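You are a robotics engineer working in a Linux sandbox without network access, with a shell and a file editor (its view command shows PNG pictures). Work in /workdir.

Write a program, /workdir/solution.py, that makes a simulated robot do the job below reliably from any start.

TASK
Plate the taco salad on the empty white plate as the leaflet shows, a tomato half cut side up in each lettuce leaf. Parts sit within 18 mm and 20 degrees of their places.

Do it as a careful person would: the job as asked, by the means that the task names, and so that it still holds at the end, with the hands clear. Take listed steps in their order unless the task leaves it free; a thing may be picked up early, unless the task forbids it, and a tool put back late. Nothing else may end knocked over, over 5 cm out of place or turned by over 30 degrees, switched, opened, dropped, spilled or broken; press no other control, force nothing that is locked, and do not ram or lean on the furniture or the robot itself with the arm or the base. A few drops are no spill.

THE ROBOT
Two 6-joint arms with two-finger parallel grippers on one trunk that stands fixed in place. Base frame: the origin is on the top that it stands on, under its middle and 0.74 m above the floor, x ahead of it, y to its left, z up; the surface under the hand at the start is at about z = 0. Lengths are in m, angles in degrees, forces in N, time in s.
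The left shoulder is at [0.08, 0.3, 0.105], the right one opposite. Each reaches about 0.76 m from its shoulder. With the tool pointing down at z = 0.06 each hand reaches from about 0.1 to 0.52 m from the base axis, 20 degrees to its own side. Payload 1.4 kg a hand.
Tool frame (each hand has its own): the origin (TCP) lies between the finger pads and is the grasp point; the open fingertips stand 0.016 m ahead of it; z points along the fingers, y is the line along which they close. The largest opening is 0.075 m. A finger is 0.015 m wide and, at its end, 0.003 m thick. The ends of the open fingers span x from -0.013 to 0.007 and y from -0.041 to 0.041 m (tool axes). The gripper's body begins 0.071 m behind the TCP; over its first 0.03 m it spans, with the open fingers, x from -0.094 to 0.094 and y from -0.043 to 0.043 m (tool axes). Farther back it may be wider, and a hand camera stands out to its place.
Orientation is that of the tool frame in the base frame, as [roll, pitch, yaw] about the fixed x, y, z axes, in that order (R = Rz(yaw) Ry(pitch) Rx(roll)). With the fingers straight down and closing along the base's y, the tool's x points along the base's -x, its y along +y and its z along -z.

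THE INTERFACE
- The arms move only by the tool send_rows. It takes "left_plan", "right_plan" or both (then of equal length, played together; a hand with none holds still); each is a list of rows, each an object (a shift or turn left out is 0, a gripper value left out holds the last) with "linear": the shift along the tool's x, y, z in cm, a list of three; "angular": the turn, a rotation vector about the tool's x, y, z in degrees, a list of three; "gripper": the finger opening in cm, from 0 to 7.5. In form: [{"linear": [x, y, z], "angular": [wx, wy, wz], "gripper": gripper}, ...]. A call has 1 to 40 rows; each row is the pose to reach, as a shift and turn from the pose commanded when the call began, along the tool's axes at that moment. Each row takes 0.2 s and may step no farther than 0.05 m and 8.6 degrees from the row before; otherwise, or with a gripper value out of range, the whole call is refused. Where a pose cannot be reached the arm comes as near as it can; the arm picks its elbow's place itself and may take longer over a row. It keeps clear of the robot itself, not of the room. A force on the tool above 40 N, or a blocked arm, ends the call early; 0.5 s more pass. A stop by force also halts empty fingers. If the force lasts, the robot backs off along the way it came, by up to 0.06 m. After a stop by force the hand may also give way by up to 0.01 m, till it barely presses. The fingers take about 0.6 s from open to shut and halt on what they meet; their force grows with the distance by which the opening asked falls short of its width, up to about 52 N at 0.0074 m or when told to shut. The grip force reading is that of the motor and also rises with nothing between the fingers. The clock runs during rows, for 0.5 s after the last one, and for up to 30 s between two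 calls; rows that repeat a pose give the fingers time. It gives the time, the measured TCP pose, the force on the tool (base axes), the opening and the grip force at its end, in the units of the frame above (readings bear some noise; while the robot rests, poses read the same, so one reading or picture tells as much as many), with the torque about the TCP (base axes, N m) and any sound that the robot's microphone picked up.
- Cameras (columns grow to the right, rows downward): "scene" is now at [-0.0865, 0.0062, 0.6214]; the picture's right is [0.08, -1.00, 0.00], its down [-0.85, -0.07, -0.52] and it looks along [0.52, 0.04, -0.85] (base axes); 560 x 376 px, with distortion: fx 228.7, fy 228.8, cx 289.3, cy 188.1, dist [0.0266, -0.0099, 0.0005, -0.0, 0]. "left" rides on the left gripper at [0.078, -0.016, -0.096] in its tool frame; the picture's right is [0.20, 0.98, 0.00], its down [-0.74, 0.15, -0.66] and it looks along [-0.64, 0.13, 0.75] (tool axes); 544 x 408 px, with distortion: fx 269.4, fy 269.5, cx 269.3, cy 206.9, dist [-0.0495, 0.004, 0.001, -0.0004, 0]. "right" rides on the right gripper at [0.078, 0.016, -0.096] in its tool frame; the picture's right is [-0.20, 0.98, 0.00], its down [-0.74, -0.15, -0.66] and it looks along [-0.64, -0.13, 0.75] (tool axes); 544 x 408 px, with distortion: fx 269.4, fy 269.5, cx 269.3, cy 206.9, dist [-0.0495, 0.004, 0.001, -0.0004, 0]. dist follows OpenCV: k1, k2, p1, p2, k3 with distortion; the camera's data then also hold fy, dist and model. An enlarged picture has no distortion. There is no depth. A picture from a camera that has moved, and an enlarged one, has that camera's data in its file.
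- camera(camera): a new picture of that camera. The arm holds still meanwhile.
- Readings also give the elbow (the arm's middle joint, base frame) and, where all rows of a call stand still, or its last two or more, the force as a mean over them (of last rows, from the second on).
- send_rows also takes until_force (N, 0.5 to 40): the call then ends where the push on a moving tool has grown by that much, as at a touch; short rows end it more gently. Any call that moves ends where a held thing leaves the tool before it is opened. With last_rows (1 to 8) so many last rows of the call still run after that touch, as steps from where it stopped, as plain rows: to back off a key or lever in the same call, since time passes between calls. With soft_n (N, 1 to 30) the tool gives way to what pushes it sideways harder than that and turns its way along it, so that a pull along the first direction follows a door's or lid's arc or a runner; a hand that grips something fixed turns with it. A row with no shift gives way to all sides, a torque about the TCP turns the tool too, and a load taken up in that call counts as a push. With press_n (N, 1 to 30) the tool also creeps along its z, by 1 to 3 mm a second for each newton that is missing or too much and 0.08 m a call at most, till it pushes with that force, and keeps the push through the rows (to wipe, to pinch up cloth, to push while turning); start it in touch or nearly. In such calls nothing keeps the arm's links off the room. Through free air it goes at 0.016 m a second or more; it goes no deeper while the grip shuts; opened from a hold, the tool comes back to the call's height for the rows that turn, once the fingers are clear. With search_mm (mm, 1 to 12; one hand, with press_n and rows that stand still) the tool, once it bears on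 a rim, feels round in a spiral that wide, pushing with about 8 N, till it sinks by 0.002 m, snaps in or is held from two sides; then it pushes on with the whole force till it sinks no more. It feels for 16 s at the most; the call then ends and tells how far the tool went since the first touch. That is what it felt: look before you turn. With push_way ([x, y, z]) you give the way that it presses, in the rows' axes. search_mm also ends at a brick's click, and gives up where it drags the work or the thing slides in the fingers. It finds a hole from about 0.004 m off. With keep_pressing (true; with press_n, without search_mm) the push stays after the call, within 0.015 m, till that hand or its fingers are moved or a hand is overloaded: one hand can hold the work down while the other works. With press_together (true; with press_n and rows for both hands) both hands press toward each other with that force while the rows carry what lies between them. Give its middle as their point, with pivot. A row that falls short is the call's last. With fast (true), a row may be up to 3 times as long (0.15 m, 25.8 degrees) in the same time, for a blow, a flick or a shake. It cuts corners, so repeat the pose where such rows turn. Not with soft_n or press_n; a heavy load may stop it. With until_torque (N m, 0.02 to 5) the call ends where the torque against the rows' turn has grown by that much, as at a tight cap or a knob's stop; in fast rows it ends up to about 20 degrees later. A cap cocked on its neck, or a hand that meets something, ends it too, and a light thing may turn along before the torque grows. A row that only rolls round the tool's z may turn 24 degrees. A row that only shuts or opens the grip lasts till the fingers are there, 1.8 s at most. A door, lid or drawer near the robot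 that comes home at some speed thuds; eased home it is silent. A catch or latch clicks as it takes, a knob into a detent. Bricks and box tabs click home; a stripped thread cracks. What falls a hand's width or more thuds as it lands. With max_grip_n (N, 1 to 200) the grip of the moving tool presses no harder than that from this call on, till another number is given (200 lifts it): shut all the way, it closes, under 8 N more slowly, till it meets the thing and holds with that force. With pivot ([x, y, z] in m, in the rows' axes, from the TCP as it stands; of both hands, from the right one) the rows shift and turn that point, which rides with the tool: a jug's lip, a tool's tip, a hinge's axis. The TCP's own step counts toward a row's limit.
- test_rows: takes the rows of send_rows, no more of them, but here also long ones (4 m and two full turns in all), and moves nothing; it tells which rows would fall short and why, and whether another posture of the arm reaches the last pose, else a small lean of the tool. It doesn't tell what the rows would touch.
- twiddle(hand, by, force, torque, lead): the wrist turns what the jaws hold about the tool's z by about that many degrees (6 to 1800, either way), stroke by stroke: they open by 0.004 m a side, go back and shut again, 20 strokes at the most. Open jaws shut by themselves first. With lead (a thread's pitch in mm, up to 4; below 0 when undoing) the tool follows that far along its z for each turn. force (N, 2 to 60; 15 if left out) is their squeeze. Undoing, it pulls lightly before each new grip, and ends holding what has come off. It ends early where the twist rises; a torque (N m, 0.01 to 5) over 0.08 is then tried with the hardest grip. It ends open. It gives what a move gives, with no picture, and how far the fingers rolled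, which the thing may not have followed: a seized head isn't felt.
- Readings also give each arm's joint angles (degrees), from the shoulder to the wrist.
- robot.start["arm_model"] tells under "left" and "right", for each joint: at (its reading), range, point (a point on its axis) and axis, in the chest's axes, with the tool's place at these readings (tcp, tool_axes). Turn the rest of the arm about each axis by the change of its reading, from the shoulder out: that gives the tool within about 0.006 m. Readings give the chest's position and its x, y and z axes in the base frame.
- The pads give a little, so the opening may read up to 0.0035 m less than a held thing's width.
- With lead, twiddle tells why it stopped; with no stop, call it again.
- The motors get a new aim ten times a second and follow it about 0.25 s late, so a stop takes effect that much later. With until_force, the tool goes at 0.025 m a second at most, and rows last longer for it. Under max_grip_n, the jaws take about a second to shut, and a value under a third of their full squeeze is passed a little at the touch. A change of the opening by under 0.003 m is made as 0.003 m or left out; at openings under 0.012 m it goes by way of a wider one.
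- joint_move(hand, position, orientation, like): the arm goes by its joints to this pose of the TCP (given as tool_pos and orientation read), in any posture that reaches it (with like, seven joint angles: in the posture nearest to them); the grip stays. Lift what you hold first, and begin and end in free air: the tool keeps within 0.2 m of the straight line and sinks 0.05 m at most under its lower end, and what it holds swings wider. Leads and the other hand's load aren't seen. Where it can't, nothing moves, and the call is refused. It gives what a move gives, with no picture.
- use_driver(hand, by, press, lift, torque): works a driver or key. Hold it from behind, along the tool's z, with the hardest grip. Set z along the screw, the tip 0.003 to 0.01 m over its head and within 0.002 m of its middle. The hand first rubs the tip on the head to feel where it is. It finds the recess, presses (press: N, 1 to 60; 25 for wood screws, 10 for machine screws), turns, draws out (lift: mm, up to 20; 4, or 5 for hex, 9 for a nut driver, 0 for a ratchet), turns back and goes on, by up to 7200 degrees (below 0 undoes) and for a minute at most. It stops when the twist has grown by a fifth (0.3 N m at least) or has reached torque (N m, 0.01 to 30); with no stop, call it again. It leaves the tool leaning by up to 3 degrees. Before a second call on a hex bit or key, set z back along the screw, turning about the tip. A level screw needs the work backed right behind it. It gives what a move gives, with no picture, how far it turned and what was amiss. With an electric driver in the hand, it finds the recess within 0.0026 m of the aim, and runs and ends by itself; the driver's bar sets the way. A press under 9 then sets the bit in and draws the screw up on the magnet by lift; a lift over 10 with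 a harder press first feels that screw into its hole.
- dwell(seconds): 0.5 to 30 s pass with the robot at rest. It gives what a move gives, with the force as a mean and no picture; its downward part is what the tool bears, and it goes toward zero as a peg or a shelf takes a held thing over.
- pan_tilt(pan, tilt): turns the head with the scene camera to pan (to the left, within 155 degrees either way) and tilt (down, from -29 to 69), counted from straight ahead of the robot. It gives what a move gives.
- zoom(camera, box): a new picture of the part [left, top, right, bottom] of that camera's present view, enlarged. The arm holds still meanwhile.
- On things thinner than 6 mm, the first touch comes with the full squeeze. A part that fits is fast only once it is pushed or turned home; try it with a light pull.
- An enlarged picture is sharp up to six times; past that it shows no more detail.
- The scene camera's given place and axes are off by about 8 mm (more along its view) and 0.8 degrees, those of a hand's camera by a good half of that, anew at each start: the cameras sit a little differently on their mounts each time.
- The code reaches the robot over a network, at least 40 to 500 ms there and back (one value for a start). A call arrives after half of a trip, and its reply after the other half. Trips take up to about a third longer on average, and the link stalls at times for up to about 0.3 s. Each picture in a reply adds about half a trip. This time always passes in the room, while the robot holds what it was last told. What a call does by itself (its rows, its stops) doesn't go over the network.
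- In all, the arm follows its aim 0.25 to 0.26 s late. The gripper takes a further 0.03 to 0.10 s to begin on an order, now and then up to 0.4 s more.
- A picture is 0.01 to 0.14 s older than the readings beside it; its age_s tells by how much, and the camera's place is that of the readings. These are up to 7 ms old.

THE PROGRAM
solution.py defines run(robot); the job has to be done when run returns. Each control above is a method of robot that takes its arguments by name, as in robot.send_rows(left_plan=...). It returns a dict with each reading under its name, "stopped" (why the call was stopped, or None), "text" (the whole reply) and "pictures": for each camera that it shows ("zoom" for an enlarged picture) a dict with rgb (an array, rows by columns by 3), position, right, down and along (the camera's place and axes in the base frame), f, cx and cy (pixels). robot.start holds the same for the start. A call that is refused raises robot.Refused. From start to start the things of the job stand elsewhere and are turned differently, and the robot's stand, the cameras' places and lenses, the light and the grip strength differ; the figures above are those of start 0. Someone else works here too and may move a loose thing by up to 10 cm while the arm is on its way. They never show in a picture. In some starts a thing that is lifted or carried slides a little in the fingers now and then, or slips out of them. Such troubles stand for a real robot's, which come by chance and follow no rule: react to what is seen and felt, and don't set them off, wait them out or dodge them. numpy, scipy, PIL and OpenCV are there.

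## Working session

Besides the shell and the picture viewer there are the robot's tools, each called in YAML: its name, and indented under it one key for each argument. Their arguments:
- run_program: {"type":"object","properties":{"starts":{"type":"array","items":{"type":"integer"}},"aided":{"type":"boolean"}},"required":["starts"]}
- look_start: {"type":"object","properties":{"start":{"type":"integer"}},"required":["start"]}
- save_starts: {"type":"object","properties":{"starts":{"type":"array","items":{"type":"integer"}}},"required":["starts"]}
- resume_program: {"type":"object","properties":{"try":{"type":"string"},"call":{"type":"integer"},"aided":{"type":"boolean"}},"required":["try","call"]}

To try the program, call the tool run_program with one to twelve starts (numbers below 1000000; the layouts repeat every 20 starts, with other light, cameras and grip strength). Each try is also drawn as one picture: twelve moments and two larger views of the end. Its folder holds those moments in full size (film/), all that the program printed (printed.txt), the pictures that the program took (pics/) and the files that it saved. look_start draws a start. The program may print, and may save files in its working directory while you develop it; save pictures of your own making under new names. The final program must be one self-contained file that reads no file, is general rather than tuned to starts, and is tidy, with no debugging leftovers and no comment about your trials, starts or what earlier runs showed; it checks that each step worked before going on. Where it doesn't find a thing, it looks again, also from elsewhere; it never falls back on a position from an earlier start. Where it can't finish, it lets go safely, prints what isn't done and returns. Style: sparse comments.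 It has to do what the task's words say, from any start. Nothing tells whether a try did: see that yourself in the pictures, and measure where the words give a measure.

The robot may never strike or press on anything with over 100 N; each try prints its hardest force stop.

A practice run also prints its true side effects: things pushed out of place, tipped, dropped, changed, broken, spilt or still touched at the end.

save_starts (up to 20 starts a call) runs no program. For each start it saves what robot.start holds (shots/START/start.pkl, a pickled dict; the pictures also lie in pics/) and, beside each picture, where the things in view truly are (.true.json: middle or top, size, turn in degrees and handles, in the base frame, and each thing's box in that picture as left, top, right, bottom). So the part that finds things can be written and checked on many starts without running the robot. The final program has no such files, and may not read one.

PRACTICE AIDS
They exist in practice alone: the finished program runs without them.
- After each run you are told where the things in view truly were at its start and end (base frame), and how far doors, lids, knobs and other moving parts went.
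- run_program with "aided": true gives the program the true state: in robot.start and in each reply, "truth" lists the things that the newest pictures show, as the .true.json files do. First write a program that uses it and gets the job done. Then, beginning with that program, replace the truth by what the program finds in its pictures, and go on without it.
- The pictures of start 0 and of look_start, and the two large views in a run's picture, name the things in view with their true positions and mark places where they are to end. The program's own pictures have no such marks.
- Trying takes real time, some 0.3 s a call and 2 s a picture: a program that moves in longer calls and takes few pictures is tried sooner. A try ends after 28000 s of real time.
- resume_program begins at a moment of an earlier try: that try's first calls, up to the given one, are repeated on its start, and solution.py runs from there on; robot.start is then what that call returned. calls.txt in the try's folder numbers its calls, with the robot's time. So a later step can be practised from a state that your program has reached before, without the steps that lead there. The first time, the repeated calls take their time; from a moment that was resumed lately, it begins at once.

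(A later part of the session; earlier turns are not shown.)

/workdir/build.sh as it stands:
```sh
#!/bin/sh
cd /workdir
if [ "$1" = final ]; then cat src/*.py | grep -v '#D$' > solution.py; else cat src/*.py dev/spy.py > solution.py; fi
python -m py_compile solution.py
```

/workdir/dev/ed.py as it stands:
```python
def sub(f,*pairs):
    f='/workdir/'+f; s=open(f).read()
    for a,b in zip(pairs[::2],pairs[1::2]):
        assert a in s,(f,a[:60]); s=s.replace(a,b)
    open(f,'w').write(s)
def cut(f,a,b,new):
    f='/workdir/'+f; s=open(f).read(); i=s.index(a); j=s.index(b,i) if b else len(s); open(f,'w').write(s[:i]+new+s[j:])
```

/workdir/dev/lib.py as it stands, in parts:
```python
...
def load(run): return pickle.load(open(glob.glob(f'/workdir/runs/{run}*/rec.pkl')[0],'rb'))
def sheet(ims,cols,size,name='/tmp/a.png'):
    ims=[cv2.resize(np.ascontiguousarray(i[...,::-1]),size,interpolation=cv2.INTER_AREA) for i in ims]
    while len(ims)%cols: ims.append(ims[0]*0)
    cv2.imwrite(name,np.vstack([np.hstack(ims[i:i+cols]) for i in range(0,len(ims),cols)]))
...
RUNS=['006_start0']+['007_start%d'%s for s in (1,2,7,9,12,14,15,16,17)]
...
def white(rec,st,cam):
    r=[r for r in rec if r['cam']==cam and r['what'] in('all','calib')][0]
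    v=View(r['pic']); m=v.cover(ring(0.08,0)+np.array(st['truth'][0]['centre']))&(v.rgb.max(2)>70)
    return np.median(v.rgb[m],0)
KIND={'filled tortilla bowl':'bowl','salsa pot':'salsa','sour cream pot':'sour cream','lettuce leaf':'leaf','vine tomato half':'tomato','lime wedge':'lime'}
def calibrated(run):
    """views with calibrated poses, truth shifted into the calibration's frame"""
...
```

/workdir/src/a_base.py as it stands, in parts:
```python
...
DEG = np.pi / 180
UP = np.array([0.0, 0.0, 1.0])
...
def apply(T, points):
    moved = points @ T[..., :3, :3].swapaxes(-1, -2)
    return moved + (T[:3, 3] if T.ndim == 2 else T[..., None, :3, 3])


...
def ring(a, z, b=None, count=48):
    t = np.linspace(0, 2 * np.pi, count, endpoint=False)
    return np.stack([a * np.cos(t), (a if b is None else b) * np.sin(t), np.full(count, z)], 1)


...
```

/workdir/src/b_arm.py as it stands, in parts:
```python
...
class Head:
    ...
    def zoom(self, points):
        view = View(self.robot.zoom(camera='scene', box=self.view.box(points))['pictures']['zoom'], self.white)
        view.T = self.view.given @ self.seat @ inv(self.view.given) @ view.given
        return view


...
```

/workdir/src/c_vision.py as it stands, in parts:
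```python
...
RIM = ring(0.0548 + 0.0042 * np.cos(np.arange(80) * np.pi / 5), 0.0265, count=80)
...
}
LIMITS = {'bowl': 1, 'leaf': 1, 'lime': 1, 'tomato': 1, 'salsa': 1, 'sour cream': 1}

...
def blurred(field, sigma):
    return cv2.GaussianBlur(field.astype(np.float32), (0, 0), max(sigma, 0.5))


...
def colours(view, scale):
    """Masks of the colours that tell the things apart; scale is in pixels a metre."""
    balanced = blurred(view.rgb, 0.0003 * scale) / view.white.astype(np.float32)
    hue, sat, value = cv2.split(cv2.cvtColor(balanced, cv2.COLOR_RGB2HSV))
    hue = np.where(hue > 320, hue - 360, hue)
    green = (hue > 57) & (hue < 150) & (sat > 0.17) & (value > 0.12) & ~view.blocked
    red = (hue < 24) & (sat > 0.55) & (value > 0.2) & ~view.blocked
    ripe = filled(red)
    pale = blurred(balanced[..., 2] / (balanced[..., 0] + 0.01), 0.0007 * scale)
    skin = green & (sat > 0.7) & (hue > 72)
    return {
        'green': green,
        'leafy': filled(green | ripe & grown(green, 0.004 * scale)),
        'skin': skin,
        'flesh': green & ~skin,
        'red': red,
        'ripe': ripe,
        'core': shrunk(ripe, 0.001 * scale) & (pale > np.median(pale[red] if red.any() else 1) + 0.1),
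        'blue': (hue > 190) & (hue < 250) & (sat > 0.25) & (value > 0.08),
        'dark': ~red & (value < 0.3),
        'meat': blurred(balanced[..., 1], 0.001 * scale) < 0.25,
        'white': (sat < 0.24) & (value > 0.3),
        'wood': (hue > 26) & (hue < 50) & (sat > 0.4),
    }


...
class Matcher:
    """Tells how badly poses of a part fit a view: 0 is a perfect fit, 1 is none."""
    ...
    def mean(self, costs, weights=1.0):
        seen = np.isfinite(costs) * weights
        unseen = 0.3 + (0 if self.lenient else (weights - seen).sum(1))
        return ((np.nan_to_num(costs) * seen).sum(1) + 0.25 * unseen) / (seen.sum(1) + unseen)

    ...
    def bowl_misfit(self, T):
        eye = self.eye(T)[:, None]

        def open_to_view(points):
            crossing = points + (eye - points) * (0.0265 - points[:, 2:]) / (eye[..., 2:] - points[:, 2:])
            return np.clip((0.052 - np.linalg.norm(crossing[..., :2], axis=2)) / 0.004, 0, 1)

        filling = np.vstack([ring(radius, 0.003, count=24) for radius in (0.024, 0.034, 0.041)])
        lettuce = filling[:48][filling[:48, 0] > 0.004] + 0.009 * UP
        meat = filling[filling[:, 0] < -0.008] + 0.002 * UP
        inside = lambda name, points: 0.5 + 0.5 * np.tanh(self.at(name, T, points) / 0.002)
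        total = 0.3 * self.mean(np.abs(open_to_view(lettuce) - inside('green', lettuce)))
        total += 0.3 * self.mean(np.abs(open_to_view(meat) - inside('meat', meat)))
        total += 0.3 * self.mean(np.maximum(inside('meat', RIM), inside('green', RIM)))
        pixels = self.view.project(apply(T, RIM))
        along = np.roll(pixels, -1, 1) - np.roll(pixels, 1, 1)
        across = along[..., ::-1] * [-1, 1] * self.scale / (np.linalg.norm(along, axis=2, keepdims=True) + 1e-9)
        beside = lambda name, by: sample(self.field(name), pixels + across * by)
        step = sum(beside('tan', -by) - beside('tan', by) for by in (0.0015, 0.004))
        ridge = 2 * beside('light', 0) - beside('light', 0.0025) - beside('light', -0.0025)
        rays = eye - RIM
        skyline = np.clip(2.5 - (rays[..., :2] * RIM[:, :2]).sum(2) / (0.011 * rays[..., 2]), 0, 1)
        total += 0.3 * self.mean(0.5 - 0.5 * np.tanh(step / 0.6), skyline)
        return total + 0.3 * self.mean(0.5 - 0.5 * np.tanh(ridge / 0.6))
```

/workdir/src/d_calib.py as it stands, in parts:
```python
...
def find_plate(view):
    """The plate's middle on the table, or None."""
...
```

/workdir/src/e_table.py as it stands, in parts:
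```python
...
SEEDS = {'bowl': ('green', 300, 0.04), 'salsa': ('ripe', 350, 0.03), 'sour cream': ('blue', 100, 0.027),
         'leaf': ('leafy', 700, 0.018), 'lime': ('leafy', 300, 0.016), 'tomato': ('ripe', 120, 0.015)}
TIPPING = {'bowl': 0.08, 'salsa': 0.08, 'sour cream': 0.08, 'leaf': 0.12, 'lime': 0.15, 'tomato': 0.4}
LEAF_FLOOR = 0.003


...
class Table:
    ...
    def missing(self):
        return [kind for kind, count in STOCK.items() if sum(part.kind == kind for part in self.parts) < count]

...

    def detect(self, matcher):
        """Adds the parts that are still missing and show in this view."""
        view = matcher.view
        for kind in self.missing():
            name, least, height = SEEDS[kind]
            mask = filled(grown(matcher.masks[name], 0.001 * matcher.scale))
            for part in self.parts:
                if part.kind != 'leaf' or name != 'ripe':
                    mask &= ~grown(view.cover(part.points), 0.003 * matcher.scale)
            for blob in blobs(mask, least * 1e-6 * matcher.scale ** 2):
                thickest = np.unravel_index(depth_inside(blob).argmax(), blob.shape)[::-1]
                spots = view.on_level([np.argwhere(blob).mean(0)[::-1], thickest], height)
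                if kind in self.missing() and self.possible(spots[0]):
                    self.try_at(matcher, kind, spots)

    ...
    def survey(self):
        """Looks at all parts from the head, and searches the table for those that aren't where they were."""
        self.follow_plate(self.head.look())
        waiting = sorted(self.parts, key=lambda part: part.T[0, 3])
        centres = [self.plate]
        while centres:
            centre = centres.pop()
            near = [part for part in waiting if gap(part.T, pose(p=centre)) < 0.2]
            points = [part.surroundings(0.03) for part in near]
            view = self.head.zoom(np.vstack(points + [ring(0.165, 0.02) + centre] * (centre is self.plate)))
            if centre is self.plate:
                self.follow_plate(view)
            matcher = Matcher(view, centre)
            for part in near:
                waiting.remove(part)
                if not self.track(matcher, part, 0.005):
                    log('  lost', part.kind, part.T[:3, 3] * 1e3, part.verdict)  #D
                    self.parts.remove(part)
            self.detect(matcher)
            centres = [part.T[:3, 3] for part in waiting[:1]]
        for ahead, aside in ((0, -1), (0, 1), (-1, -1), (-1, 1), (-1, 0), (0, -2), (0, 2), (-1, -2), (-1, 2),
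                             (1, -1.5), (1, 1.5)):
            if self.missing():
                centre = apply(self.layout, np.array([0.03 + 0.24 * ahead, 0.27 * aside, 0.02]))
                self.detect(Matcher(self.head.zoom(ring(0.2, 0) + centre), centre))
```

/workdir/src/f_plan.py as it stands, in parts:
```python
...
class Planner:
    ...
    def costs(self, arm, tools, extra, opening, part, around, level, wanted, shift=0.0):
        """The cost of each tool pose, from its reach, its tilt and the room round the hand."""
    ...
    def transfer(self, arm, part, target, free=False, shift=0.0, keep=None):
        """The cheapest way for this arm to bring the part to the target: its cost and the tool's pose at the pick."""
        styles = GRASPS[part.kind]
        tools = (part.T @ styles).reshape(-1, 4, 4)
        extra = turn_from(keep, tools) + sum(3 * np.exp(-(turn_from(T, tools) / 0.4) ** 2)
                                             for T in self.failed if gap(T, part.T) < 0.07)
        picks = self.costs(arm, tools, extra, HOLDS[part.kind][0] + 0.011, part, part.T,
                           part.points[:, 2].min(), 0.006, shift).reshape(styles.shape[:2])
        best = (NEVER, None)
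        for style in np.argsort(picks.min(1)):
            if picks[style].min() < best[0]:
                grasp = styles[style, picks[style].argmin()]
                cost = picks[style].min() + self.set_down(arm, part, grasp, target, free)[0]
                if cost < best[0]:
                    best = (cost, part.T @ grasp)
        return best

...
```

View /tmp/a.png

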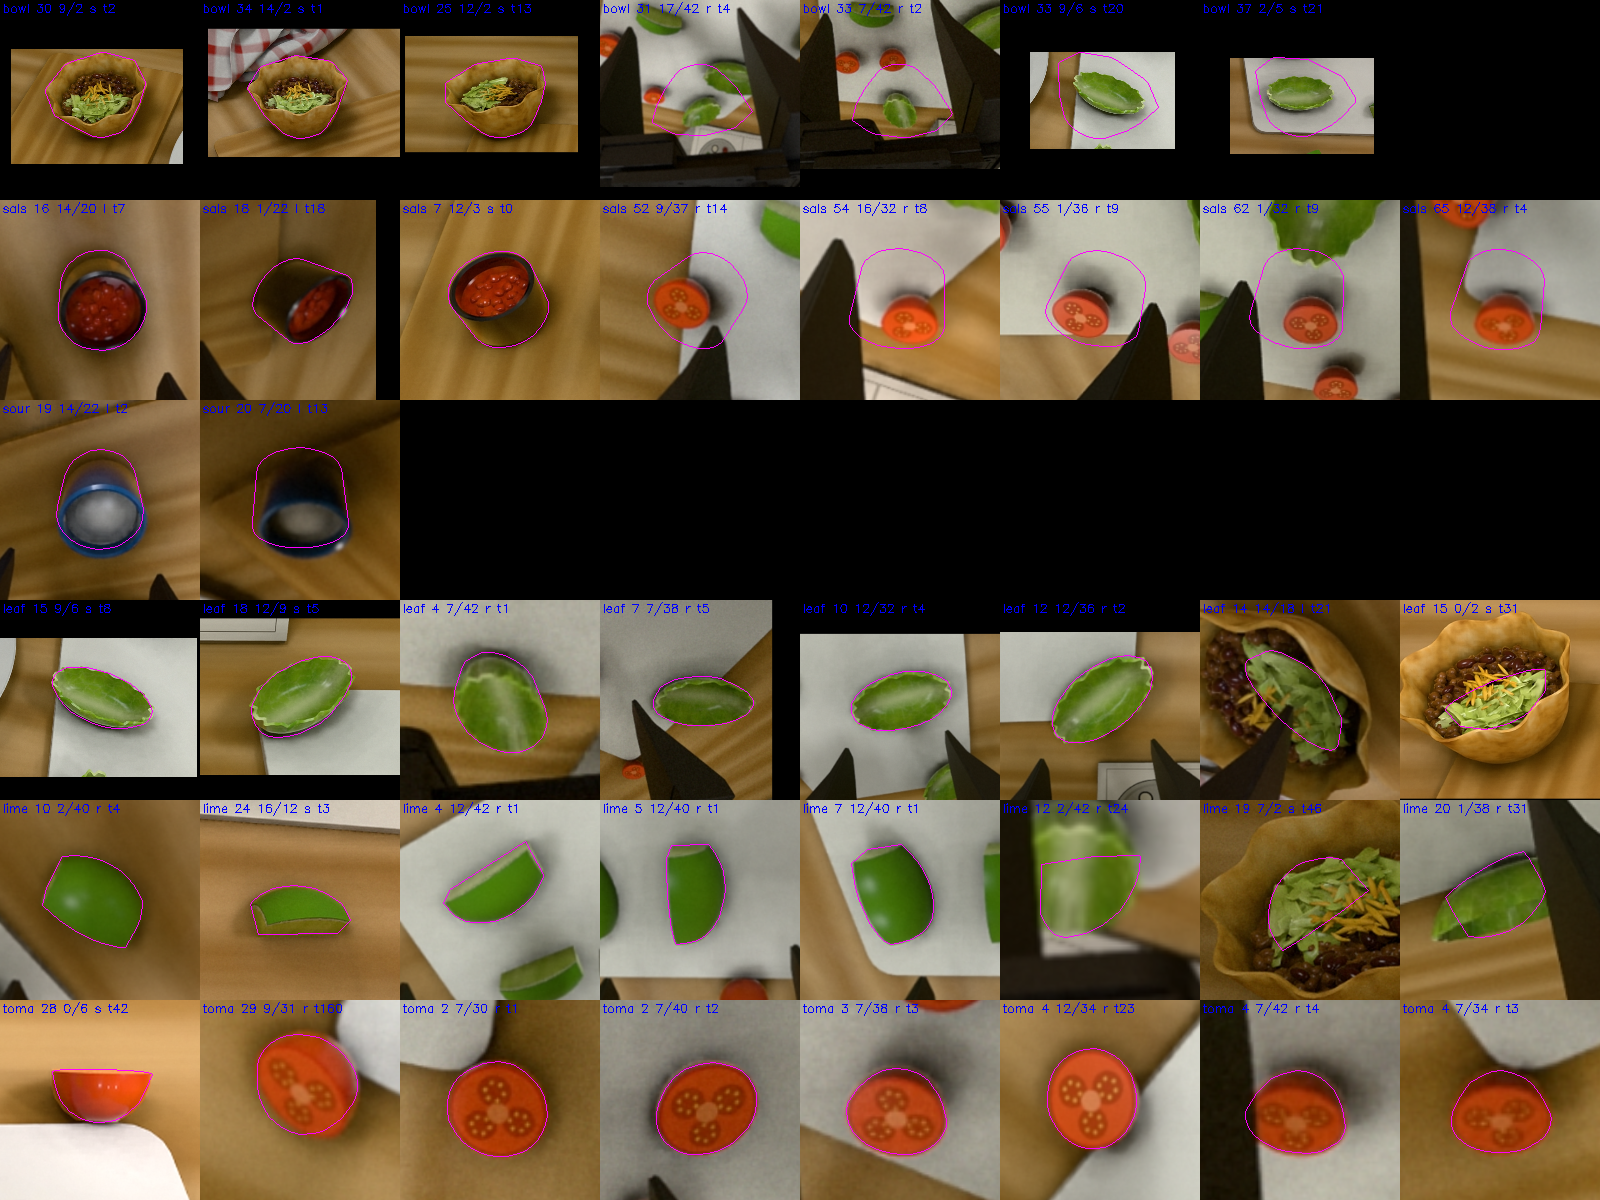

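```bash
cd /workdir/dev; cat t_cal.py; cat > /tmp/x.py <<'E'
import sys; sys.path.insert(0,'/workdir/dev')
from lib import *
res=pickle.load(open('/tmp/det.pkl','rb'))
for run in RUNS:
    st,rec=calibrated(run)
    tr=list(st['truth'])+[r['t'] for r in rec if r.get('t')]
    E={}
    for kind,ok,ver,rn,i,cam,T,im in res:
        if rn!=run or ver>.12 or KIND.get(rec[i]['t']['name'])!=kind: continue
        e=T[:3,3]-rec[i]['t']['centre']
        if np.linalg.norm(e)<.04: E.setdefault(cam,[]).append(e*1e3)
    print(run,(find_plate(rec[0]['view'])-st['truth'][0]['centre'])[:2]*1e3,{c:(len(e),np.median(e,0)) for c,e in E.items()})
E
python /tmp/x.py
```

```text
from lib import *
import time
class H: pass
for run in RUNS:
    st,rec=loadr(run); T=st['truth']; get=lambda n:[t for t in T if t['name']==n][0]
    pc=np.array(get('serving plate')['centre'])*[1,1,0]
    sv=View(rec[0]['pic']); t0=time.time(); p=find_plate(sv); t1=time.time(); L=find_leaflet(sv,p); t2=time.time()
    lf=get('plating leaflet')
    print(run,'plate',(p-pc)[:2]*1e3,'leaflet',np.round(np.degrees(yaw_of(L))-lf['yaw']-90,1),apply(inv(L),np.array(lf['centre'])+(p-pc))*1e3,round(t1-t0,1),round(t2-t1,1))
    h=H(); h.view=sv; ov=View([r for r in rec if r['what']=='serving plate'][0]['pic'])
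    arms={s:Arm(FakeRobot(st),s) for s in('left','right')}
    rounds=[(a,[(View(r['pic']),r['read']) for r in rec if r['cam']==s and r['what']=='calib'],ov) for s,a in arms.items()]
    t0=time.time(); fit,data=calibrate(h,rounds)
    for y,d,(a,sh,_) in zip(fit.x[6:].reshape(-1,14),data,rounds):
        print('   ',a.side,'plate',(d[0]+[y[0],y[1],0]-pc)[:2]*1e3,'off',np.degrees(y[2:8]),'mount',y[8:11]*1e3,np.degrees(y[11:]),[len(e[0]) for e in d[3]],[round(float(np.median(np.abs(rim_misfit(v,a.true_pose(rd,a.offsets)@a.seat@inv(rd)@v.given,d[0]+[y[0],y[1],0],e)))),1) for (v,rd),e in zip(sh,d[3])])
    print('    head',fit.x[:3]*1e3,np.degrees(fit.x[3:6]),round(time.time()-t0,1))
    pickle.dump((h.seat,{s:(a.offsets,a.seat) for s,a in arms.items()}),open(f'/tmp/cal_{run}.pkl','wb'))
006_start0 [-8.8  5.5] {'scene': (6, array([-6.9,  4.3,  0.4])), 'left': (1, array([-14. ,   1.9,   1.8])), 'right': (4, array([-5.2,  1.6, -0.2]))}
007_start1 [4.2 1.6] {'scene': (7, array([10.3, -2.9,  1.3])), 'left': (2, array([ 2.5, -2.5, -2.7])), 'right': (6, array([ 2.9, -2.2, -0.1]))}
007_start2 [-1.2  2.4] {'scene': (8, array([-1.2,  1.7,  0.3])), 'left': (2, array([-2.7, -1.3, -0.7])), 'right': (4, array([-7.2, -1.2, -0.8]))}
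007_start7 [-3.6 -7.5] {'scene': (8, array([-1.2, -8.9,  1.3])), 'left': (2, array([  4. , -11.5,  -1.7])), 'right': (6, array([-19.4, -14.8,  -0.2]))}
007_start9 [ 1.  -4.6] {'scene': (6, array([ 0.4, -5.6,  0.6])), 'left': (1, array([ 4.8, -2. ,  2.7])), 'right': (4, array([-4.3, -6. , -2.1]))}
007_start12 [-15. -19.] {'scene': (7, array([-10.8, -19.9,   0.9])), 'left': (2, array([  2.7, -18.3,   1.2])), 'right': (2, array([ -3.9, -33.3,   0.6]))}
007_start14 [-4.2  0.7] {'scene': (9, array([-4.2,  2.8, -0.1])), 'right': (5, array([-1.1, -1.8,  0.3]))}
007_start15 [-13.7   2.1] {'scene': (7, array([-16.2,   1.4,   0.2])), 'left': (1, array([-12.3,  -3.2,   2.6])), 'right': (4, array([-10.4,   0.7,  -0.5]))}
007_start16 [0.6 3.7] {'scene': (8, array([-2.6,  3.6,  0.4])), 'left': (2, array([-1. ,  1.4,  0.4])), 'right': (6, array([1.8, 4.3, 0.2]))}
007_start17 [-3.7  2.3] {'scene': (8, array([-4.6,  1.7,  0.2])), 'left': (2, array([-6.9,  3. , -0.6])), 'right': (8, array([ 1.7,  3.2, -0.2]))}
```

```bash
cd /workdir/dev; cat > /tmp/x.py <<'E'
import sys; sys.path.insert(0,'/workdir/dev')
from lib import *
ims=[]
for run in RUNS:
    st,rec=calibrated(run)
    r=[r for r in rec if r['cam']=='scene' and r['what']=='lime wedge']
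    if not r: continue
    r=r[-1]; v=r['view']; M=Matcher(v,np.array(r['t']['centre']))
    b=blurred(v.rgb,1.5)/v.white.astype(np.float32); h,s,val=cv2.split(cv2.cvtColor(b,cv2.COLOR_RGB2HSV))
    hv=cv2.applyColorMap(np.clip((h-20)*255/70,0,255).astype(np.uint8),cv2.COLORMAP_JET)[...,::-1]
    print(run,v.rgb.shape,np.percentile(h[M.masks['wood']],[5,50,95,99]) if M.masks['wood'].any() else '')
    ims+=[v.rgb,hv]
sheet(ims,6,(260,180))
E
python /tmp/x.py
```

```text
006_start0 (375, 560, 3) [33.4 34.1 34.8 35.2]
007_start1 (375, 560, 3) [34.5 35.1 36.2 36.7]
007_start2 (375, 560, 3) [34.4 35.  35.8 36.2]
007_start7 (375, 560, 3) [35.6 36.5 37.7 38.3]
007_start9 (375, 560, 3) [34.4 35.1 36.  36.6]
007_start12 (375, 560, 3) [34.9 35.5 36.5 37.2]
007_start14 (375, 560, 3) [32.5 33.6 34.7 35.4]
007_start15 (375, 560, 3) [34.7 35.4 36.6 37.8]
007_start16 (375, 560, 3) [34.6 35.4 36.5 38. ]
007_start17 (375, 560, 3) [33.6 34.4 34.9 35.5]
```

View /tmp/a.png

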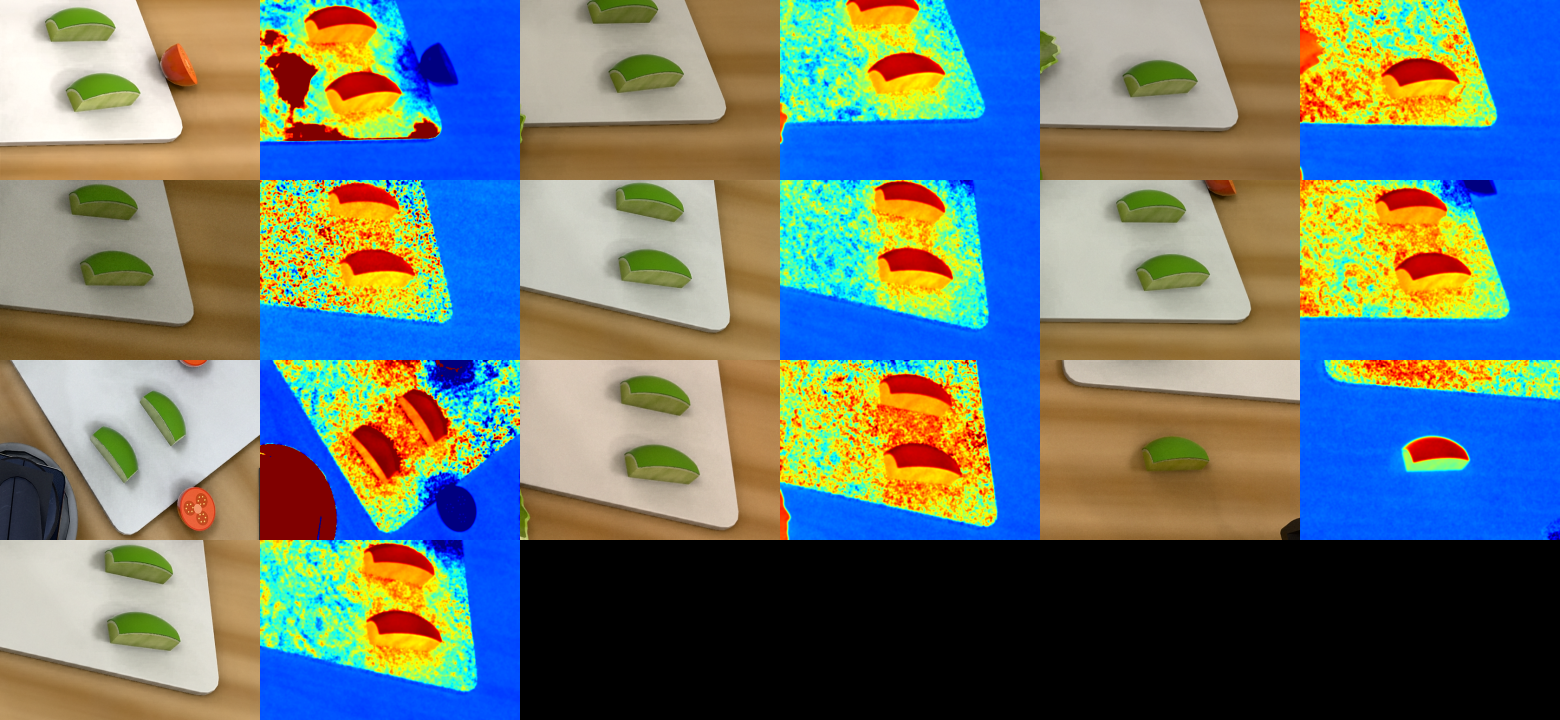

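```bash
cd /workdir/dev; cat > /tmp/e.py <<'E'
import sys; sys.path.insert(0,'/workdir/dev')
from ed import *
sub('src/c_vision.py',
"LIMITS = {'bowl': 1, 'leaf': 1, 'lime': 1, 'tomato': 1, 'salsa': 1, 'sour cream': 1}",
"LIMITS = {'bowl': 0.48, 'leaf': 0.24, 'lime': 0.2, 'tomato': 0.36, 'salsa': 0.3, 'sour cream': 0.32}",
"green = (hue > 57) & (hue < 150)","green = (hue > np.where(sat > 0.55, 47, 57)) & (hue < 150)",
"""        total += 0.3 * self.mean(np.maximum(inside('meat', RIM), inside('green', RIM)))
""","""        total += 0.3 * self.mean(np.maximum(inside('meat', RIM), inside('green', RIM)))
        if self.lenient:
            total += 0.4 * np.maximum(self.mean(1 - inside('meat', meat), open_to_view(meat)) - 0.4, 0)
""")
sub('src/e_table.py',
"""        for kind in self.missing():
            name, least, height = SEEDS[kind]
""","""        for kind in self.missing():
            if kind in ('leaf', 'lime') and wary and 'bowl' in self.missing():
                continue
            name, least, height = SEEDS[kind]
""",
'''    def detect(self, matcher):
        """Adds the parts that are still missing and show in this view."""''',
'''    def detect(self, matcher, wary=True):
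        """Adds the missing parts that show in this view. If wary, nothing green counts till the bowl is known."""''')
cut('src/e_table.py',"        for ahead, aside in ((0, -1)",None,
"""        for ahead, aside in TILES:
            if self.missing():
                centre = apply(self.layout, np.array([0.03 + 0.24 * ahead, 0.27 * aside, 0.02]))
                matchers.append(Matcher(self.head.zoom(ring(0.2, 0) + centre), centre))
                bowl_known = 'bowl' not in self.missing()
                self.detect(matchers[-1])
                if not bowl_known and 'bowl' not in self.missing():
                    for matcher in matchers[:-1]:
                        self.detect(matcher)
""")
sub('src/e_table.py',
"        centres = [self.plate]\n","        centres, matchers = [self.plate], []\n",
"            self.detect(matcher)\n            centres","            matchers.append(matcher)\n            self.detect(matcher)\n            centres",
"LEAF_FLOOR = 0.003\n","TILES = [(0, 1), (0, -1), (-1, -1), (-1, 1), (-1, 0), (0, -2), (0, 2), (-1, -2), (-1, 2), (1, -1.5), (1, 1.5)]\nLEAF_FLOOR = 0.003\n",
" and wary and"," and",", wary=True","",
"Adds the missing parts that show in this view. If wary, nothing green counts till the bowl is known.","Adds the missing parts that show in this view. Nothing green counts till the bowl's salad is known.")
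sub('src/f_plan.py',
"""        picks = self.costs(arm, tools, extra,""","""        if part.kind == 'bowl':
            lean = np.abs((styles[:, 0, :3, 1] @ UP)) / DEG
            extra = extra + 1.0 * (styles[:, 0, 0, 3] > 0) + ((lean - 10) / 10) ** 2
        picks = self.costs(arm, tools, extra,""")
E
python /tmp/e.py; cd ..; ./build.sh
```

```text
(no output)
```

run_program:
  starts: [0]
  aided: true

```text
start 0: the program ran to its end; ended at 1284 s after 752 calls; force stops 0; side effects: none; picture: runs/010_start0/film.png
truly, at the start (base frame, m): serving plate middle [0.356, -0.005, 0.012], turned -93.0 degrees; filled tortilla bowl middle [0.444, 0.346, 0.034], turned -146.0 degrees; salsa pot middle [0.308, 0.285, 0.022], turned 76.0 degrees; sour cream pot middle [0.167, 0.245, 0.015], turned -65.0 degrees; lettuce leaf middle [0.235, -0.225, 0.018], turned 86.0 degrees; vine tomato half middle [0.488, -0.391, 0.011], turned 99.0 degrees; lettuce leaf middle [0.3, -0.225, 0.018], turned -93.0 degrees; vine tomato half middle [0.413, -0.346, 0.015], turned 135.0 degrees; lettuce leaf middle [0.433, -0.24, 0.018], turned -96.0 degrees; vine tomato half middle [0.273, -0.417, 0.011], turned 110.0 degrees; lime wedge middle [0.311, -0.355, 0.019], turned -90.0 degrees; lime wedge middle [0.256, -0.355, 0.019], turned -84.0 degrees; prep board middle [0.352, 0.29, 0.004], turned -96.0 degrees; prep board middle [0.35, -0.295, 0.004], turned -90.0 degrees; checked tea towel middle [0.367, 0.535, 0.024], its own corners [[0.404, 0.484, 0.001], [0.246, 0.552, 0.001], [0.293, 0.468, 0.001], [0.553, 0.599, 0.001]], 17% lying open; plating leaflet middle [0.625, 0.0, 0.133], turned -90.0 degrees
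truly, at the end (base frame, m): serving plate middle [0.356, -0.005, 0.012], turned -93.0 degrees; filled tortilla bowl middle [0.356, -0.008, 0.033], turned -92.0 degrees; salsa pot middle [0.275, 0.028, 0.021], turned -22.0 degrees; sour cream pot middle [0.288, -0.049, 0.028], turned -171.0 degrees; lettuce leaf middle [0.457, -0.027, 0.017], turned 86.0 degrees; vine tomato half middle [0.455, -0.026, 0.017], turned 111.0 degrees; lettuce leaf middle [0.394, 0.083, 0.017], turned 161.0 degrees; vine tomato half middle [0.381, -0.089, 0.017], turned -142.0 degrees; lettuce leaf middle [0.381, -0.091, 0.017], turned -150.0 degrees; vine tomato half middle [0.393, 0.083, 0.017], turned 116.0 degrees; lime wedge middle [0.321, 0.078, 0.018], turned 18.0 degrees; lime wedge middle [0.313, -0.089, 0.018], turned 150.0 degrees; checked tea towel middle [0.367, 0.535, 0.024], its own corners [[0.404, 0.484, 0.001], [0.246, 0.552, 0.001], [0.293, 0.468, 0.001], [0.553, 0.599, 0.001]], 17% lying open; prep board middle [0.35, -0.295, 0.004], turned -90.0 degrees; prep board middle [0.352, 0.29, 0.004], turned -96.0 degrees
2.2, 'l', False), (1002.2, 'r', False), (1008.2, 'l', True), (9.3, 'r', True)]
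  hover lime True (0.21 1.00) shift [ 0.3 -8.1  0.3] z 7.4 tilt 3 | err [-1.9 -3.   1.1] yaw 2 ttilt 0 z 0.019
  grasp tilt 3.0 room 57 opening 64
  miss [ 0.5 -0.7  0.7] [-0.3  0.  -0.2]
  at [ 1.1 -0.4  0.9] [-0.1, 0.2, 0.6] None
  shut 0.0405 5.5
  set down 1.2 tilt 0.0 lean 0 off [0. 0. 0.]
  carry 2 0.06007289291123022
  in hand 0.19 [-0.3 -0.1  2.5] [-0.6 -1.8 -2.1] 0.0405 | err [-7.9  1.1 -0.3] yaw 5 ttilt 4 z 0.05
  rim 30 [ 2.9 -2.4  1. ] [-0.2 -0.3 -0.1]
  set down 1.5 tilt 2.0 lean 0 off [ 0. -0.  0.]
  miss [ 0.9 -0.4  1.4] [-0.1 -0.2  0.1]
  at [ 0.8 -0.2  1.4] [-0.5, -0.6, 2.4] None
  rim 65 [ 2.7 -2.  -0.1] [-0.5 -0.2 -0.1]
  put True (0.28 1.00) [-0.1  0.9  2.3] yaw 74 tilt 4 | err [-5.7  0.   2.3] yaw 3 ttilt 0 z 0.012
SURVEY 695 10 ['leaf'] worst tomato 1.04 bow0.3/0.4 lea0.9/0.9 lea1.1/0.6 tom0.9/1.0 tom1.2/0.3 tom1.1/0.2 sou1.2/0.3 sal0.6/0.3 lim0.5/0.5
options ('lime', -115) [(9.1, 'l', False), (10.6, 'r', False)]
  hover lime True (0.13 1.00) shift [-3.5 -3.9  1.3] z 1.3 tilt 2 | err [-7.2  0.9  2.1] yaw 2 ttilt 0 z 0.012
  grasp tilt 3.0 room 6 opening 57
  miss [0.8 0.1 2.5] [-0.3 -0.2 -0.1]
  at [-0.7 -0.2 -0.7] [-0.1, -0.7, 0.2] None
  shut 0.0418 3.8
  set down 8.0 tilt 2.0 lean 4 off [-1.5 -3.2  1.5]
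  carry 2 0.07115455673894633
  in hand 0.35 [ 2.4 -0.4  0.4] [-1.  -5.8 -2.1] 0.0418 | err [-2.9  4.4  4.8] yaw 3 ttilt 2 z 0.061
  rim 50 [ 1.1  0.7 -2.8] [ 0.1 -0.1 -0. ]
  set down 6.9 tilt 10.0 lean 4 off [-3.3 -1.2  1. ]
  miss [0.9 1.7 9.9] [-1.7 -0.9 -0. ]
  at [ 0.7 -1.4 -3.7] [-1.6, 6.0, 0.5] None
  then [ 1.2 -1.1 -3.2]
  rim 65 [ 2.3  1.7 -2.8] [ 0.2  0.  -0. ]
  put True (0.53 0.99) [-2.  -4.7  0.7] yaw -1 tilt 4 | err [-3.2  2.8  0.7] yaw 4 ttilt 0 z 0.018
  lost sour cream [278.8 -38.4  24.5] (2.05 1.00)
SURVEY 726 9 ['sour cream', 'leaf'] worst leaf 0.85 bow0.3/0.4 lea0.5/0.9 lea1.0/0.7 tom0.9/0.4 tom1.0/0.3 tom0.7/0.2 sal0.6/0.2 lim0.5/0.4 lim0.3/0.6
SURVEY 739 9 ['sour cream', 'leaf'] worst leaf 0.84 bow0.3/0.4 lea0.6/0.8 lea1.0/0.7 tom0.9/0.4 tom1.0/0.3 tom0.7/0.2 sal0.6/0.2 lim0.5/0.4 lim0.5/0.5
SURVEY 752 9 ['sour cream', 'leaf'] worst leaf 0.86 bow0.3/0.4 lea0.6/0.9 lea1.0/0.7 tom0.9/0.5 tom1.1/0.3 tom0.8/0.2 sal0.6/0.2 lim0.5/0.4 lim0.4/0.6
FINAL tries {('bowl', None): 2, ('leaf', 0): 5, ('leaf', -68): 2, ('tomato', 0): 2, ('tomato', 68): 3, ('tomato', -68): 5, ('sour cream', -156): 5, ('salsa', 156): 3, ('lime', -115): 1.5} cpu 73
```

```bash
cd /workdir/runs/010_start0; grep -v -E '^  (miss|at|then|carry|rim|grasp tilt)' printed.txt | cut -c1-190 | head -130
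```

```text
calibration [(array([-0.6,  0.2,  0.4,  2.2,  1.1,  0.1]), array([ 3.9, -3. , -0.7])), (array([ 0.5,  0.4, -0.2,  1.2,  1. , -1.5]), array([ 2.1, -3.9, -0.1]))] 6.005655413925629
SURVEY 33 11  worst tomato 0.84 
options ('bowl', None) [(3.5, 'l', False), (1002.9, 'r', False)]
  hover bowl True (0.38 0.98) shift [-4.4 -3.5  2.4] z 3.4 tilt 0 | err [-7.2  5.5 -3.3] yaw 2 ttilt 0 z 0.034
  shut 0.0044 14.4
  set down 0.4 tilt 10.0 lean 0 off [ 0. -0.  0.]
  in hand 0.3 [ 2.1  4.8 -1.6] [-4.4 -0.4  2.9] 0.0042 | err [-5.7  9.6  0.6] yaw 3 ttilt 5 z 0.061
  set down 1.4 tilt 14.0 lean 0 off [-0.  0.  0.]
  put True (0.23 0.98) [ 2.9 -2.2  2.2] yaw 0 tilt 1 | err [-2.6  5.7  2.2] yaw 3 ttilt 0 z 0.033
SURVEY 55 11  worst tomato 0.62 bow0.3/0.3
options ('leaf', -68) [(1001.2, 'l', False), (4.0, 'r', False), (10.6, 'l', False), (5.5, 'r', False), (10.0, 'l', False), (4.5, 'r', False)]
  hover leaf True (0.44 1.00) shift [ 4.5 -5.  -1.3] z 6.3 tilt 7 | err [-1.1  2.1  0.3] yaw 3 ttilt 0 z 0.018
  shut 0.0437 3.3
  set down 2.7 tilt 12.0 lean 6 off [ 1.3 -3.2  2.1]
  in hand 0.38 [-6.2 -1.5 11.6] [ 0.5 -6.3  1.8] 0.0405 | err [  0.5   4.8 -10.5] yaw 3 ttilt 7 z 0.086
  set down 1.9 tilt 14.0 lean 6 off [ 1.3 -3.2  1.4]
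  put True (0.48 1.00) [-6.3 -2.6  1.5] yaw -1 tilt 2 | err [-2.   6.9  1. ] yaw 3 ttilt 0 z 0.017
SURVEY 78 11  worst tomato 0.65 bow0.3/0.3 lea1.1/0.6
options ('leaf', -68) [(21.2, 'l', False), (19.3, 'r', False), (23.7, 'l', True), (22.9, 'r', True)]
  hover leaf True (0.38 1.00) shift [ 4.2 -3.5 -0.7] z 5.2 tilt 5 | err [-1.6  2.4 -0.2] yaw -0 ttilt 0 z 0.017
  shut 0.0401 4.8
  set down 2.3 tilt 12.0 lean 6 off [ 1.3 -3.2  2.1]
  in hand 0.36 [-0.2 -0.9  4.1] [-15.3  -1.6   3.8] 0.0401 | err [-4.1  4.1 -4.3] yaw -5 ttilt 7 z 0.053
  set down 6.5 tilt 7.0 lean 12 off [ 1.3 -3.2  2.7]
  put True (0.49 1.00) [-2.3 -5.8  0.7] yaw 11 tilt 2 | err [-1.9  6.6  0.2] yaw 4 ttilt 0 z 0.017
SURVEY 100 11  worst tomato 0.65 bow0.3/0.3 lea0.9/0.6
options ('leaf', 0) [(9.4, 'l', False), (6.9, 'r', False), (8.5, 'l', False), (6.4, 'r', False)]
  hover leaf True (0.46 1.00) shift [-0.7  1.2  2.8] z 4.2 tilt 9 | err [-1.   4.4 -1.4] yaw 4 ttilt 0 z 0.018
  shut 0.0428 4.5
  set down 5.0 tilt 20.0 lean 12 off [ 3.5 -0.   3.5]
  in hand 0.23 [-1.8  2.4 -0.3] [-5.2  1.7  1.2] 0.0428 | err [-3.8  8.6 -1.2] yaw 5 ttilt 15 z 0.092
  set down 7.8 tilt 20.0 lean 12 off [ 2.5 -2.5  3.5]
  put True (0.50 1.00) [ 4.  -1.4  2.2] yaw 1 tilt 1 | err [-3.7  8.4  1.7] yaw 2 ttilt 0 z 0.017
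SURVEY 122 11  worst tomato 0.67 bow0.3/0.3 lea0.4/0.4 lea0.9/0.6
options ('leaf', 68) [(6.8, 'l', False), (5.0, 'r', False)]
  hover leaf True (0.43 1.00) shift [-1.3 -5.   0.4] z 8.4 tilt 6 | err [-5.9  1.   2. ] yaw 2 ttilt 0 z 0.018
  shut 0.0437 3.6
  set down 1.9 tilt 16.0 lean 6 off [1.3 3.2 2.1]
  in hand 0.33 [-5.2 -0.2  8.3] [-3.6 -5.6 -1.4] 0.0426 | err [-9.1  8.6 -4.8] yaw 4 ttilt 11 z 0.083
  set down 1.6 tilt 13.0 lean 6 off [-1.4  3.2  1.4]
  put False (1.00 1.00) [-1.4  4.   0. ] yaw 0 tilt 0 | err [-9.8  9.2 -0.5] yaw 3 ttilt 0 z 0.017
SURVEY 144 11  worst tomato 0.61 bow0.2/0.3 lea0.4/0.4 lea0.6/0.4 lea0.9/0.6
options ('tomato', -68) [(1002.5, 'l', False), (6.6, 'r', False), (1002.0, 'l', False), (2.4, 'r', False), (1002.7, 'l', False), (6.4, 'r', False)]
  hover tomato True (0.03 1.00) shift [ 1.1 -6.8 -0. ] z 6.8 tilt 1 | err [-1.  -0.8  0.2] yaw 79 ttilt 0 z 0.015
  shut 0.0273 7.0
  set down 0.8 tilt 0.0 lean 0 off [0. 0. 0.]
  in hand 0.14 [-2.9  0.3  4.9] [-0.8 -2.7 -0.9] 0.0273 | err [-3.6 -2.7 -4.4] yaw 80 ttilt 2 z 0.049
  set down 0.6 tilt 3.0 lean 0 off [0. 0. 0.]
  put True (0.11 1.00) [-2.1  2.6 -0.5] yaw -2 tilt 12 | err [-3.   3.7 -1.2] yaw 61 ttilt 9 z 0.018
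SURVEY 166 11  worst tomato 0.6 bow0.3/0.4 lea0.4/0.4 lea0.6/0.4 lea0.9/0.6 tom1.4/0.4
options ('tomato', -68) [(5.5, 'l', False), (3.0, 'r', False)]
  hover tomato True (0.03 1.00) shift [-2.2  0.7  0.9] z 9.2 tilt 8 | err [-4.4  5.8 -0.3] yaw 71 ttilt 9 z 0.018
  shut 0.0277 6.6
  set down 0.8 tilt 10.0 lean 0 off [0. 0. 0.]
  in hand 0.13 [-5.3 -0.9  3.9] [-1.1  3.2  0.9] 0.0277 | err [-4.1 -3.2 -2.3] yaw 69 ttilt 4 z 0.059
  set down 2.2 tilt 6.0 lean 10 off [0.  0.  0.1]
  put True (0.15 0.95) [ 0.3  2.3 -1.1] yaw 3 tilt 16 | err [-2.6  3.4 -1.7] yaw 76 ttilt 9 z 0.018
SURVEY 188 11  worst tomato 0.61 bow0.3/0.4 lea0.4/0.4 lea0.6/0.4 lea1.1/0.5 tom1.4/0.4
options ('tomato', -68) [(5.9, 'l', False), (2.6, 'r', False)]
  hover tomato False (1.22 1.00) shift [0. 0. 0.] z 8.4 tilt 17 | err [-2.2  5.9 -1.1] yaw 69 ttilt 9 z 0.018
the tomato is not where it was; trying again
SURVEY 198 11  worst tomato 0.61 bow0.3/0.4 lea0.4/0.4 lea0.6/0.4 lea1.1/0.5 tom1.5/0.3
options ('tomato', -68) [(8.3, 'l', False), (3.9, 'r', False)]
  hover tomato True (0.83 1.00) shift [-1.4 -3.  -0.7] z 6.3 tilt 50 | err [-3.6  2.9 -1.6] yaw 86 ttilt 9 z 0.018
  hover tomato False (0.54 0.03) shift [0. 0. 0.] z 6.3 tilt 50 | err [-3.6  2.9 -1.6] yaw 86 ttilt 9 z 0.018
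the tomato is not where it was; trying again
SURVEY 210 11  worst tomato 0.6 bow0.3/0.4 lea0.4/0.4 lea0.6/0.4 lea1.1/0.5 tom1.5/0.3
options ('tomato', -68) [(8.7, 'l', False), (4.4, 'r', False)]
  hover tomato True (0.94 1.00) shift [ 0.3 -3.8 -0. ] z 6.8 tilt 50 | err [-1.8  2.1 -1.1] yaw 89 ttilt 9 z 0.018
  hover tomato False (0.69 0.02) shift [0. 0. 0.] z 6.8 tilt 50 | err [-1.8  2.1 -1.1] yaw 89 ttilt 9 z 0.018
the tomato is not where it was; trying again
SURVEY 222 11  worst tomato 0.6 bow0.3/0.4 lea0.4/0.4 lea0.6/0.4 lea1.1/0.6 tom1.5/0.4
options ('tomato', 0) [(1003.1, 'l', False), (6.0, 'r', False), (1003.6, 'l', False), (7.0, 'r', False)]
  hover tomato True (0.19 1.00) shift [-2.9 -5.9  5.1] z 0.8 tilt 44 | err [-1.  -2.7 -0.4] yaw 3 ttilt 44 z 0.011
  shut 0.0273 12.0
  set down 3.7 tilt 26.0 lean 20 off [0.  0.  0.3]
  in hand 0.59 [ 0.5 -1.  -1.8] [ 1.5  8.8 -1.5] 0.0273 | err [-5.1  1.6  4.8] yaw -3 ttilt 21 z 0.045
  set down 9.2 tilt 30.0 lean 20 off [ 0.  -0.   0.3]
  put False (0.25 0.14) [1.7 1.2 0. ] yaw -75 tilt 0 | err [-6.  10.5  0.4] yaw -12 ttilt 0 z 0.017
  lost leaf [445.3  -0.6  18.7] (1.04 0.70)
SURVEY 255 10 ['leaf'] worst leaf 0.59 bow0.3/0.4 lea0.6/0.5 lea1.1/0.6 tom0.6/0.1 tom1.2/0.3
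SURVEY 270 10 ['leaf'] worst leaf 0.56 bow0.3/0.4 lea0.6/0.5 lea1.1/0.6 tom0.6/0.2 tom1.2/0.3
SURVEY 285 10 ['leaf'] worst leaf 0.57 bow0.3/0.4 lea0.6/0.4 lea1.1/0.6 tom0.6/0.1 tom1.4/0.3
SURVEY 289 11  worst leaf 0.69 bow0.3/0.4 lea0.6/0.4 lea1.1/0.6 tom0.6/0.1 tom1.3/0.3
options ('leaf', 0) [(1000.2, 'l', False), (39.5, 'r', False), (1006.2, 'l', True), (43.0, 'r', True)]
  hover leaf False (2.29 0.92) shift [0. 0. 0.] z 5.1 tilt 28 | err [-26.5 -15.1   3.7] yaw -40 ttilt 0 z 0.017
the leaf is not where it was; trying again
SURVEY 298 11  worst leaf 0.62 bow0.3/0.4 lea0.6/0.4 lea1.1/0.6 tom0.6/0.2 tom1.2/0.3
options ('tomato', 68) [(1004.1, 'l', False), (7.7, 'r', False), (1010.1, 'l', True), (13.3, 'r', True)]
  hover tomato True (0.06 1.00) shift [-7.5 -6.7  3. ] z 1.5 tilt 46 | err [-6.6 -4.6  0.4] yaw -39 ttilt 47 z 0.011
  shut 0.0275 6.6
  set down 3.2 tilt 20.0 lean 10 off [0.  0.  0.1]
  in hand 0.15 [-0.2 -2.9  1.4] [-0.6 -0.8  0. ] 0.0275 | err [-3.9  5.9  1.5] yaw -31 ttilt 10 z 0.082
  set down 2.0 tilt 20.0 lean 10 off [0.  0.  0.1]
  put True (0.05 0.48) [-6.8 -0.3 -0.3] yaw -21 tilt 2 | err [-10.1   5.9   0.1] yaw -36 ttilt 0 z 0.017
SURVEY 319 11  worst leaf 0.75 bow0.3/0.4 lea0.6/0.4 lea1.1/0.6 tom0.6/0.2 tom1.0/0.2 tom1.4/0.3
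options ('salsa', 156) [(2.0, 'l', False), (1002.0, 'r', False)]
  hover salsa True (0.14 1.00) shift [-5.2 -0.7  2.9] z 7.9 tilt 2 | err [-10.7   4.5   1.8] yaw -40 ttilt 0 z 0.022
  shut 0.0441 11.0
  set down 0.4 tilt 1.0 lean 2 off [0.  0.  0.6]
  in hand 0.29 [-12.9   2.4  28.2] [ 2.8  9.1 -2.5] 0.0439 | err [  7.5  -0.7 -25. ] yaw -34 ttilt 4 z 0.053
  set down 0.3 tilt 10.0 lean 0 off [ 0.  0. -0.]
  in hand 0.55 [-2.3  3.1  6.8] [-1.3  5.6  8.1] 0.0439 | err [ 15.1  -0.5 -29. ] yaw -41 ttilt 11 z 0.111
  set down 0.6 tilt 15.0 lean 0 off [0. 0. 0.]
  put True (0.57 1.00) [ -2.7 -15.4   1.6] yaw -18 tilt 11 | err [-9.4  3.6  1.6] yaw -50 ttilt 0 z 0.021
SURVEY 343 11  worst leaf 0.74 bow0.3/0.4 lea0.5/0.5 lea1.1/0.5 tom0.6/0.1 tom0.9/0.2 tom1.3/0.3 sal1.5/0.2
options ('salsa', 156) [(0.5, 'l', False), (0.1, 'r', False)]
  hover salsa True (0.17 0.85) shift [-4.6  2.1  0.2] z 7.1 tilt 1 | err [-9.4  6.7  1.5] yaw -56 ttilt 0 z 0.021
  shut 0.0441 8.1
  set down 0.0 tilt 0.0 lean 0 off [0. 0. 0.]
  in hand 0.4 [-11.6  -4.8  20.5] [1.1 0.9 2. ] 0.0441 | err [-11.4  18.7 -19.1] yaw -59 ttilt 1 z 0.053
  set down 0.3 tilt 1.0 lean 0 off [0. 0. 0.]
  put True (0.57 0.69) [ 9.6 -8.7  1.9] yaw -47 tilt 7 | err [-6.   5.3  1.9] yaw -61 ttilt 0 z 0.021
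SURVEY 365 11  worst leaf 0.91 bow0.3/0.4 lea0.5/0.4 lea1.1/0.6 tom0.6/0.2 tom0.9/0.2 tom0.7/0.3 sal1.4/0.2
options ('salsa', 156) [(1.9, 'l', False), (0.1, 'r', False)]
  hover salsa True (0.27 0.62) shift [-4.4  2.3 -0. ] z 7.0 tilt 1 | err [-8.8  7.3  1.4] yaw -43 ttilt 0 z 0.021
  shut 0.0426 8.9
  set down 0.0 tilt 0.0 lean 0 off [0. 0. 0.]
  in hand 0.42 [-4.1 -5.1 10.8] [-0.9  6.8 -0.4] 0.0426 | err [ -6.4  12.6 -10.1] yaw -43 ttilt 1 z 0.089
  set down 0.4 tilt 7.0 lean 0 off [0. 0. 0.]
  put True (0.34 0.83) [ 0.7 -5.5  2.1] yaw -62 tilt 6 | err [-6.9  4.6  2.1] yaw -64 ttilt 0 z 0.021
SURVEY 386 11  worst leaf 0.75 bow0.3/0.4 lea0.6/0.4 lea1.1/0.6 tom0.6/0.2 tom0.9/0.2 tom0.7/0.3 sal0.6/0.2
options ('sour cream', -156) [(3.0, 'l', False), (37.6, 'r', False)]
  hover sour cream True (0.52 1.00) shift [-3.1  0.5 -1.1] z 1.2 tilt 7 | err [-12.2   0.3   3.6] yaw -86 ttilt 0 z 0.015
  hover sour cream True (0.05 1.00) shift [ 0.8  2.6 -3.1] z -0.0 tilt 1 | err [-11.5   2.9   0.5] yaw -80 ttilt 0 z 0.015
  shut 0.0445 8.6
  set down 0.9 tilt 20.0 lean 0 off [0. 0. 0.]
  plate moved [ -18.2 -256.     0. ]
  in hand 0.56 [-0.1  6.5  9.2] [-13.2  18.3  -8.8] 0.0445 | err [-1.6  0.3 -7.4] yaw -77 ttilt 2 z 0.087
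  set down 1004.1 tilt 19.0 lean 0 off [0. 0. 0.]
```

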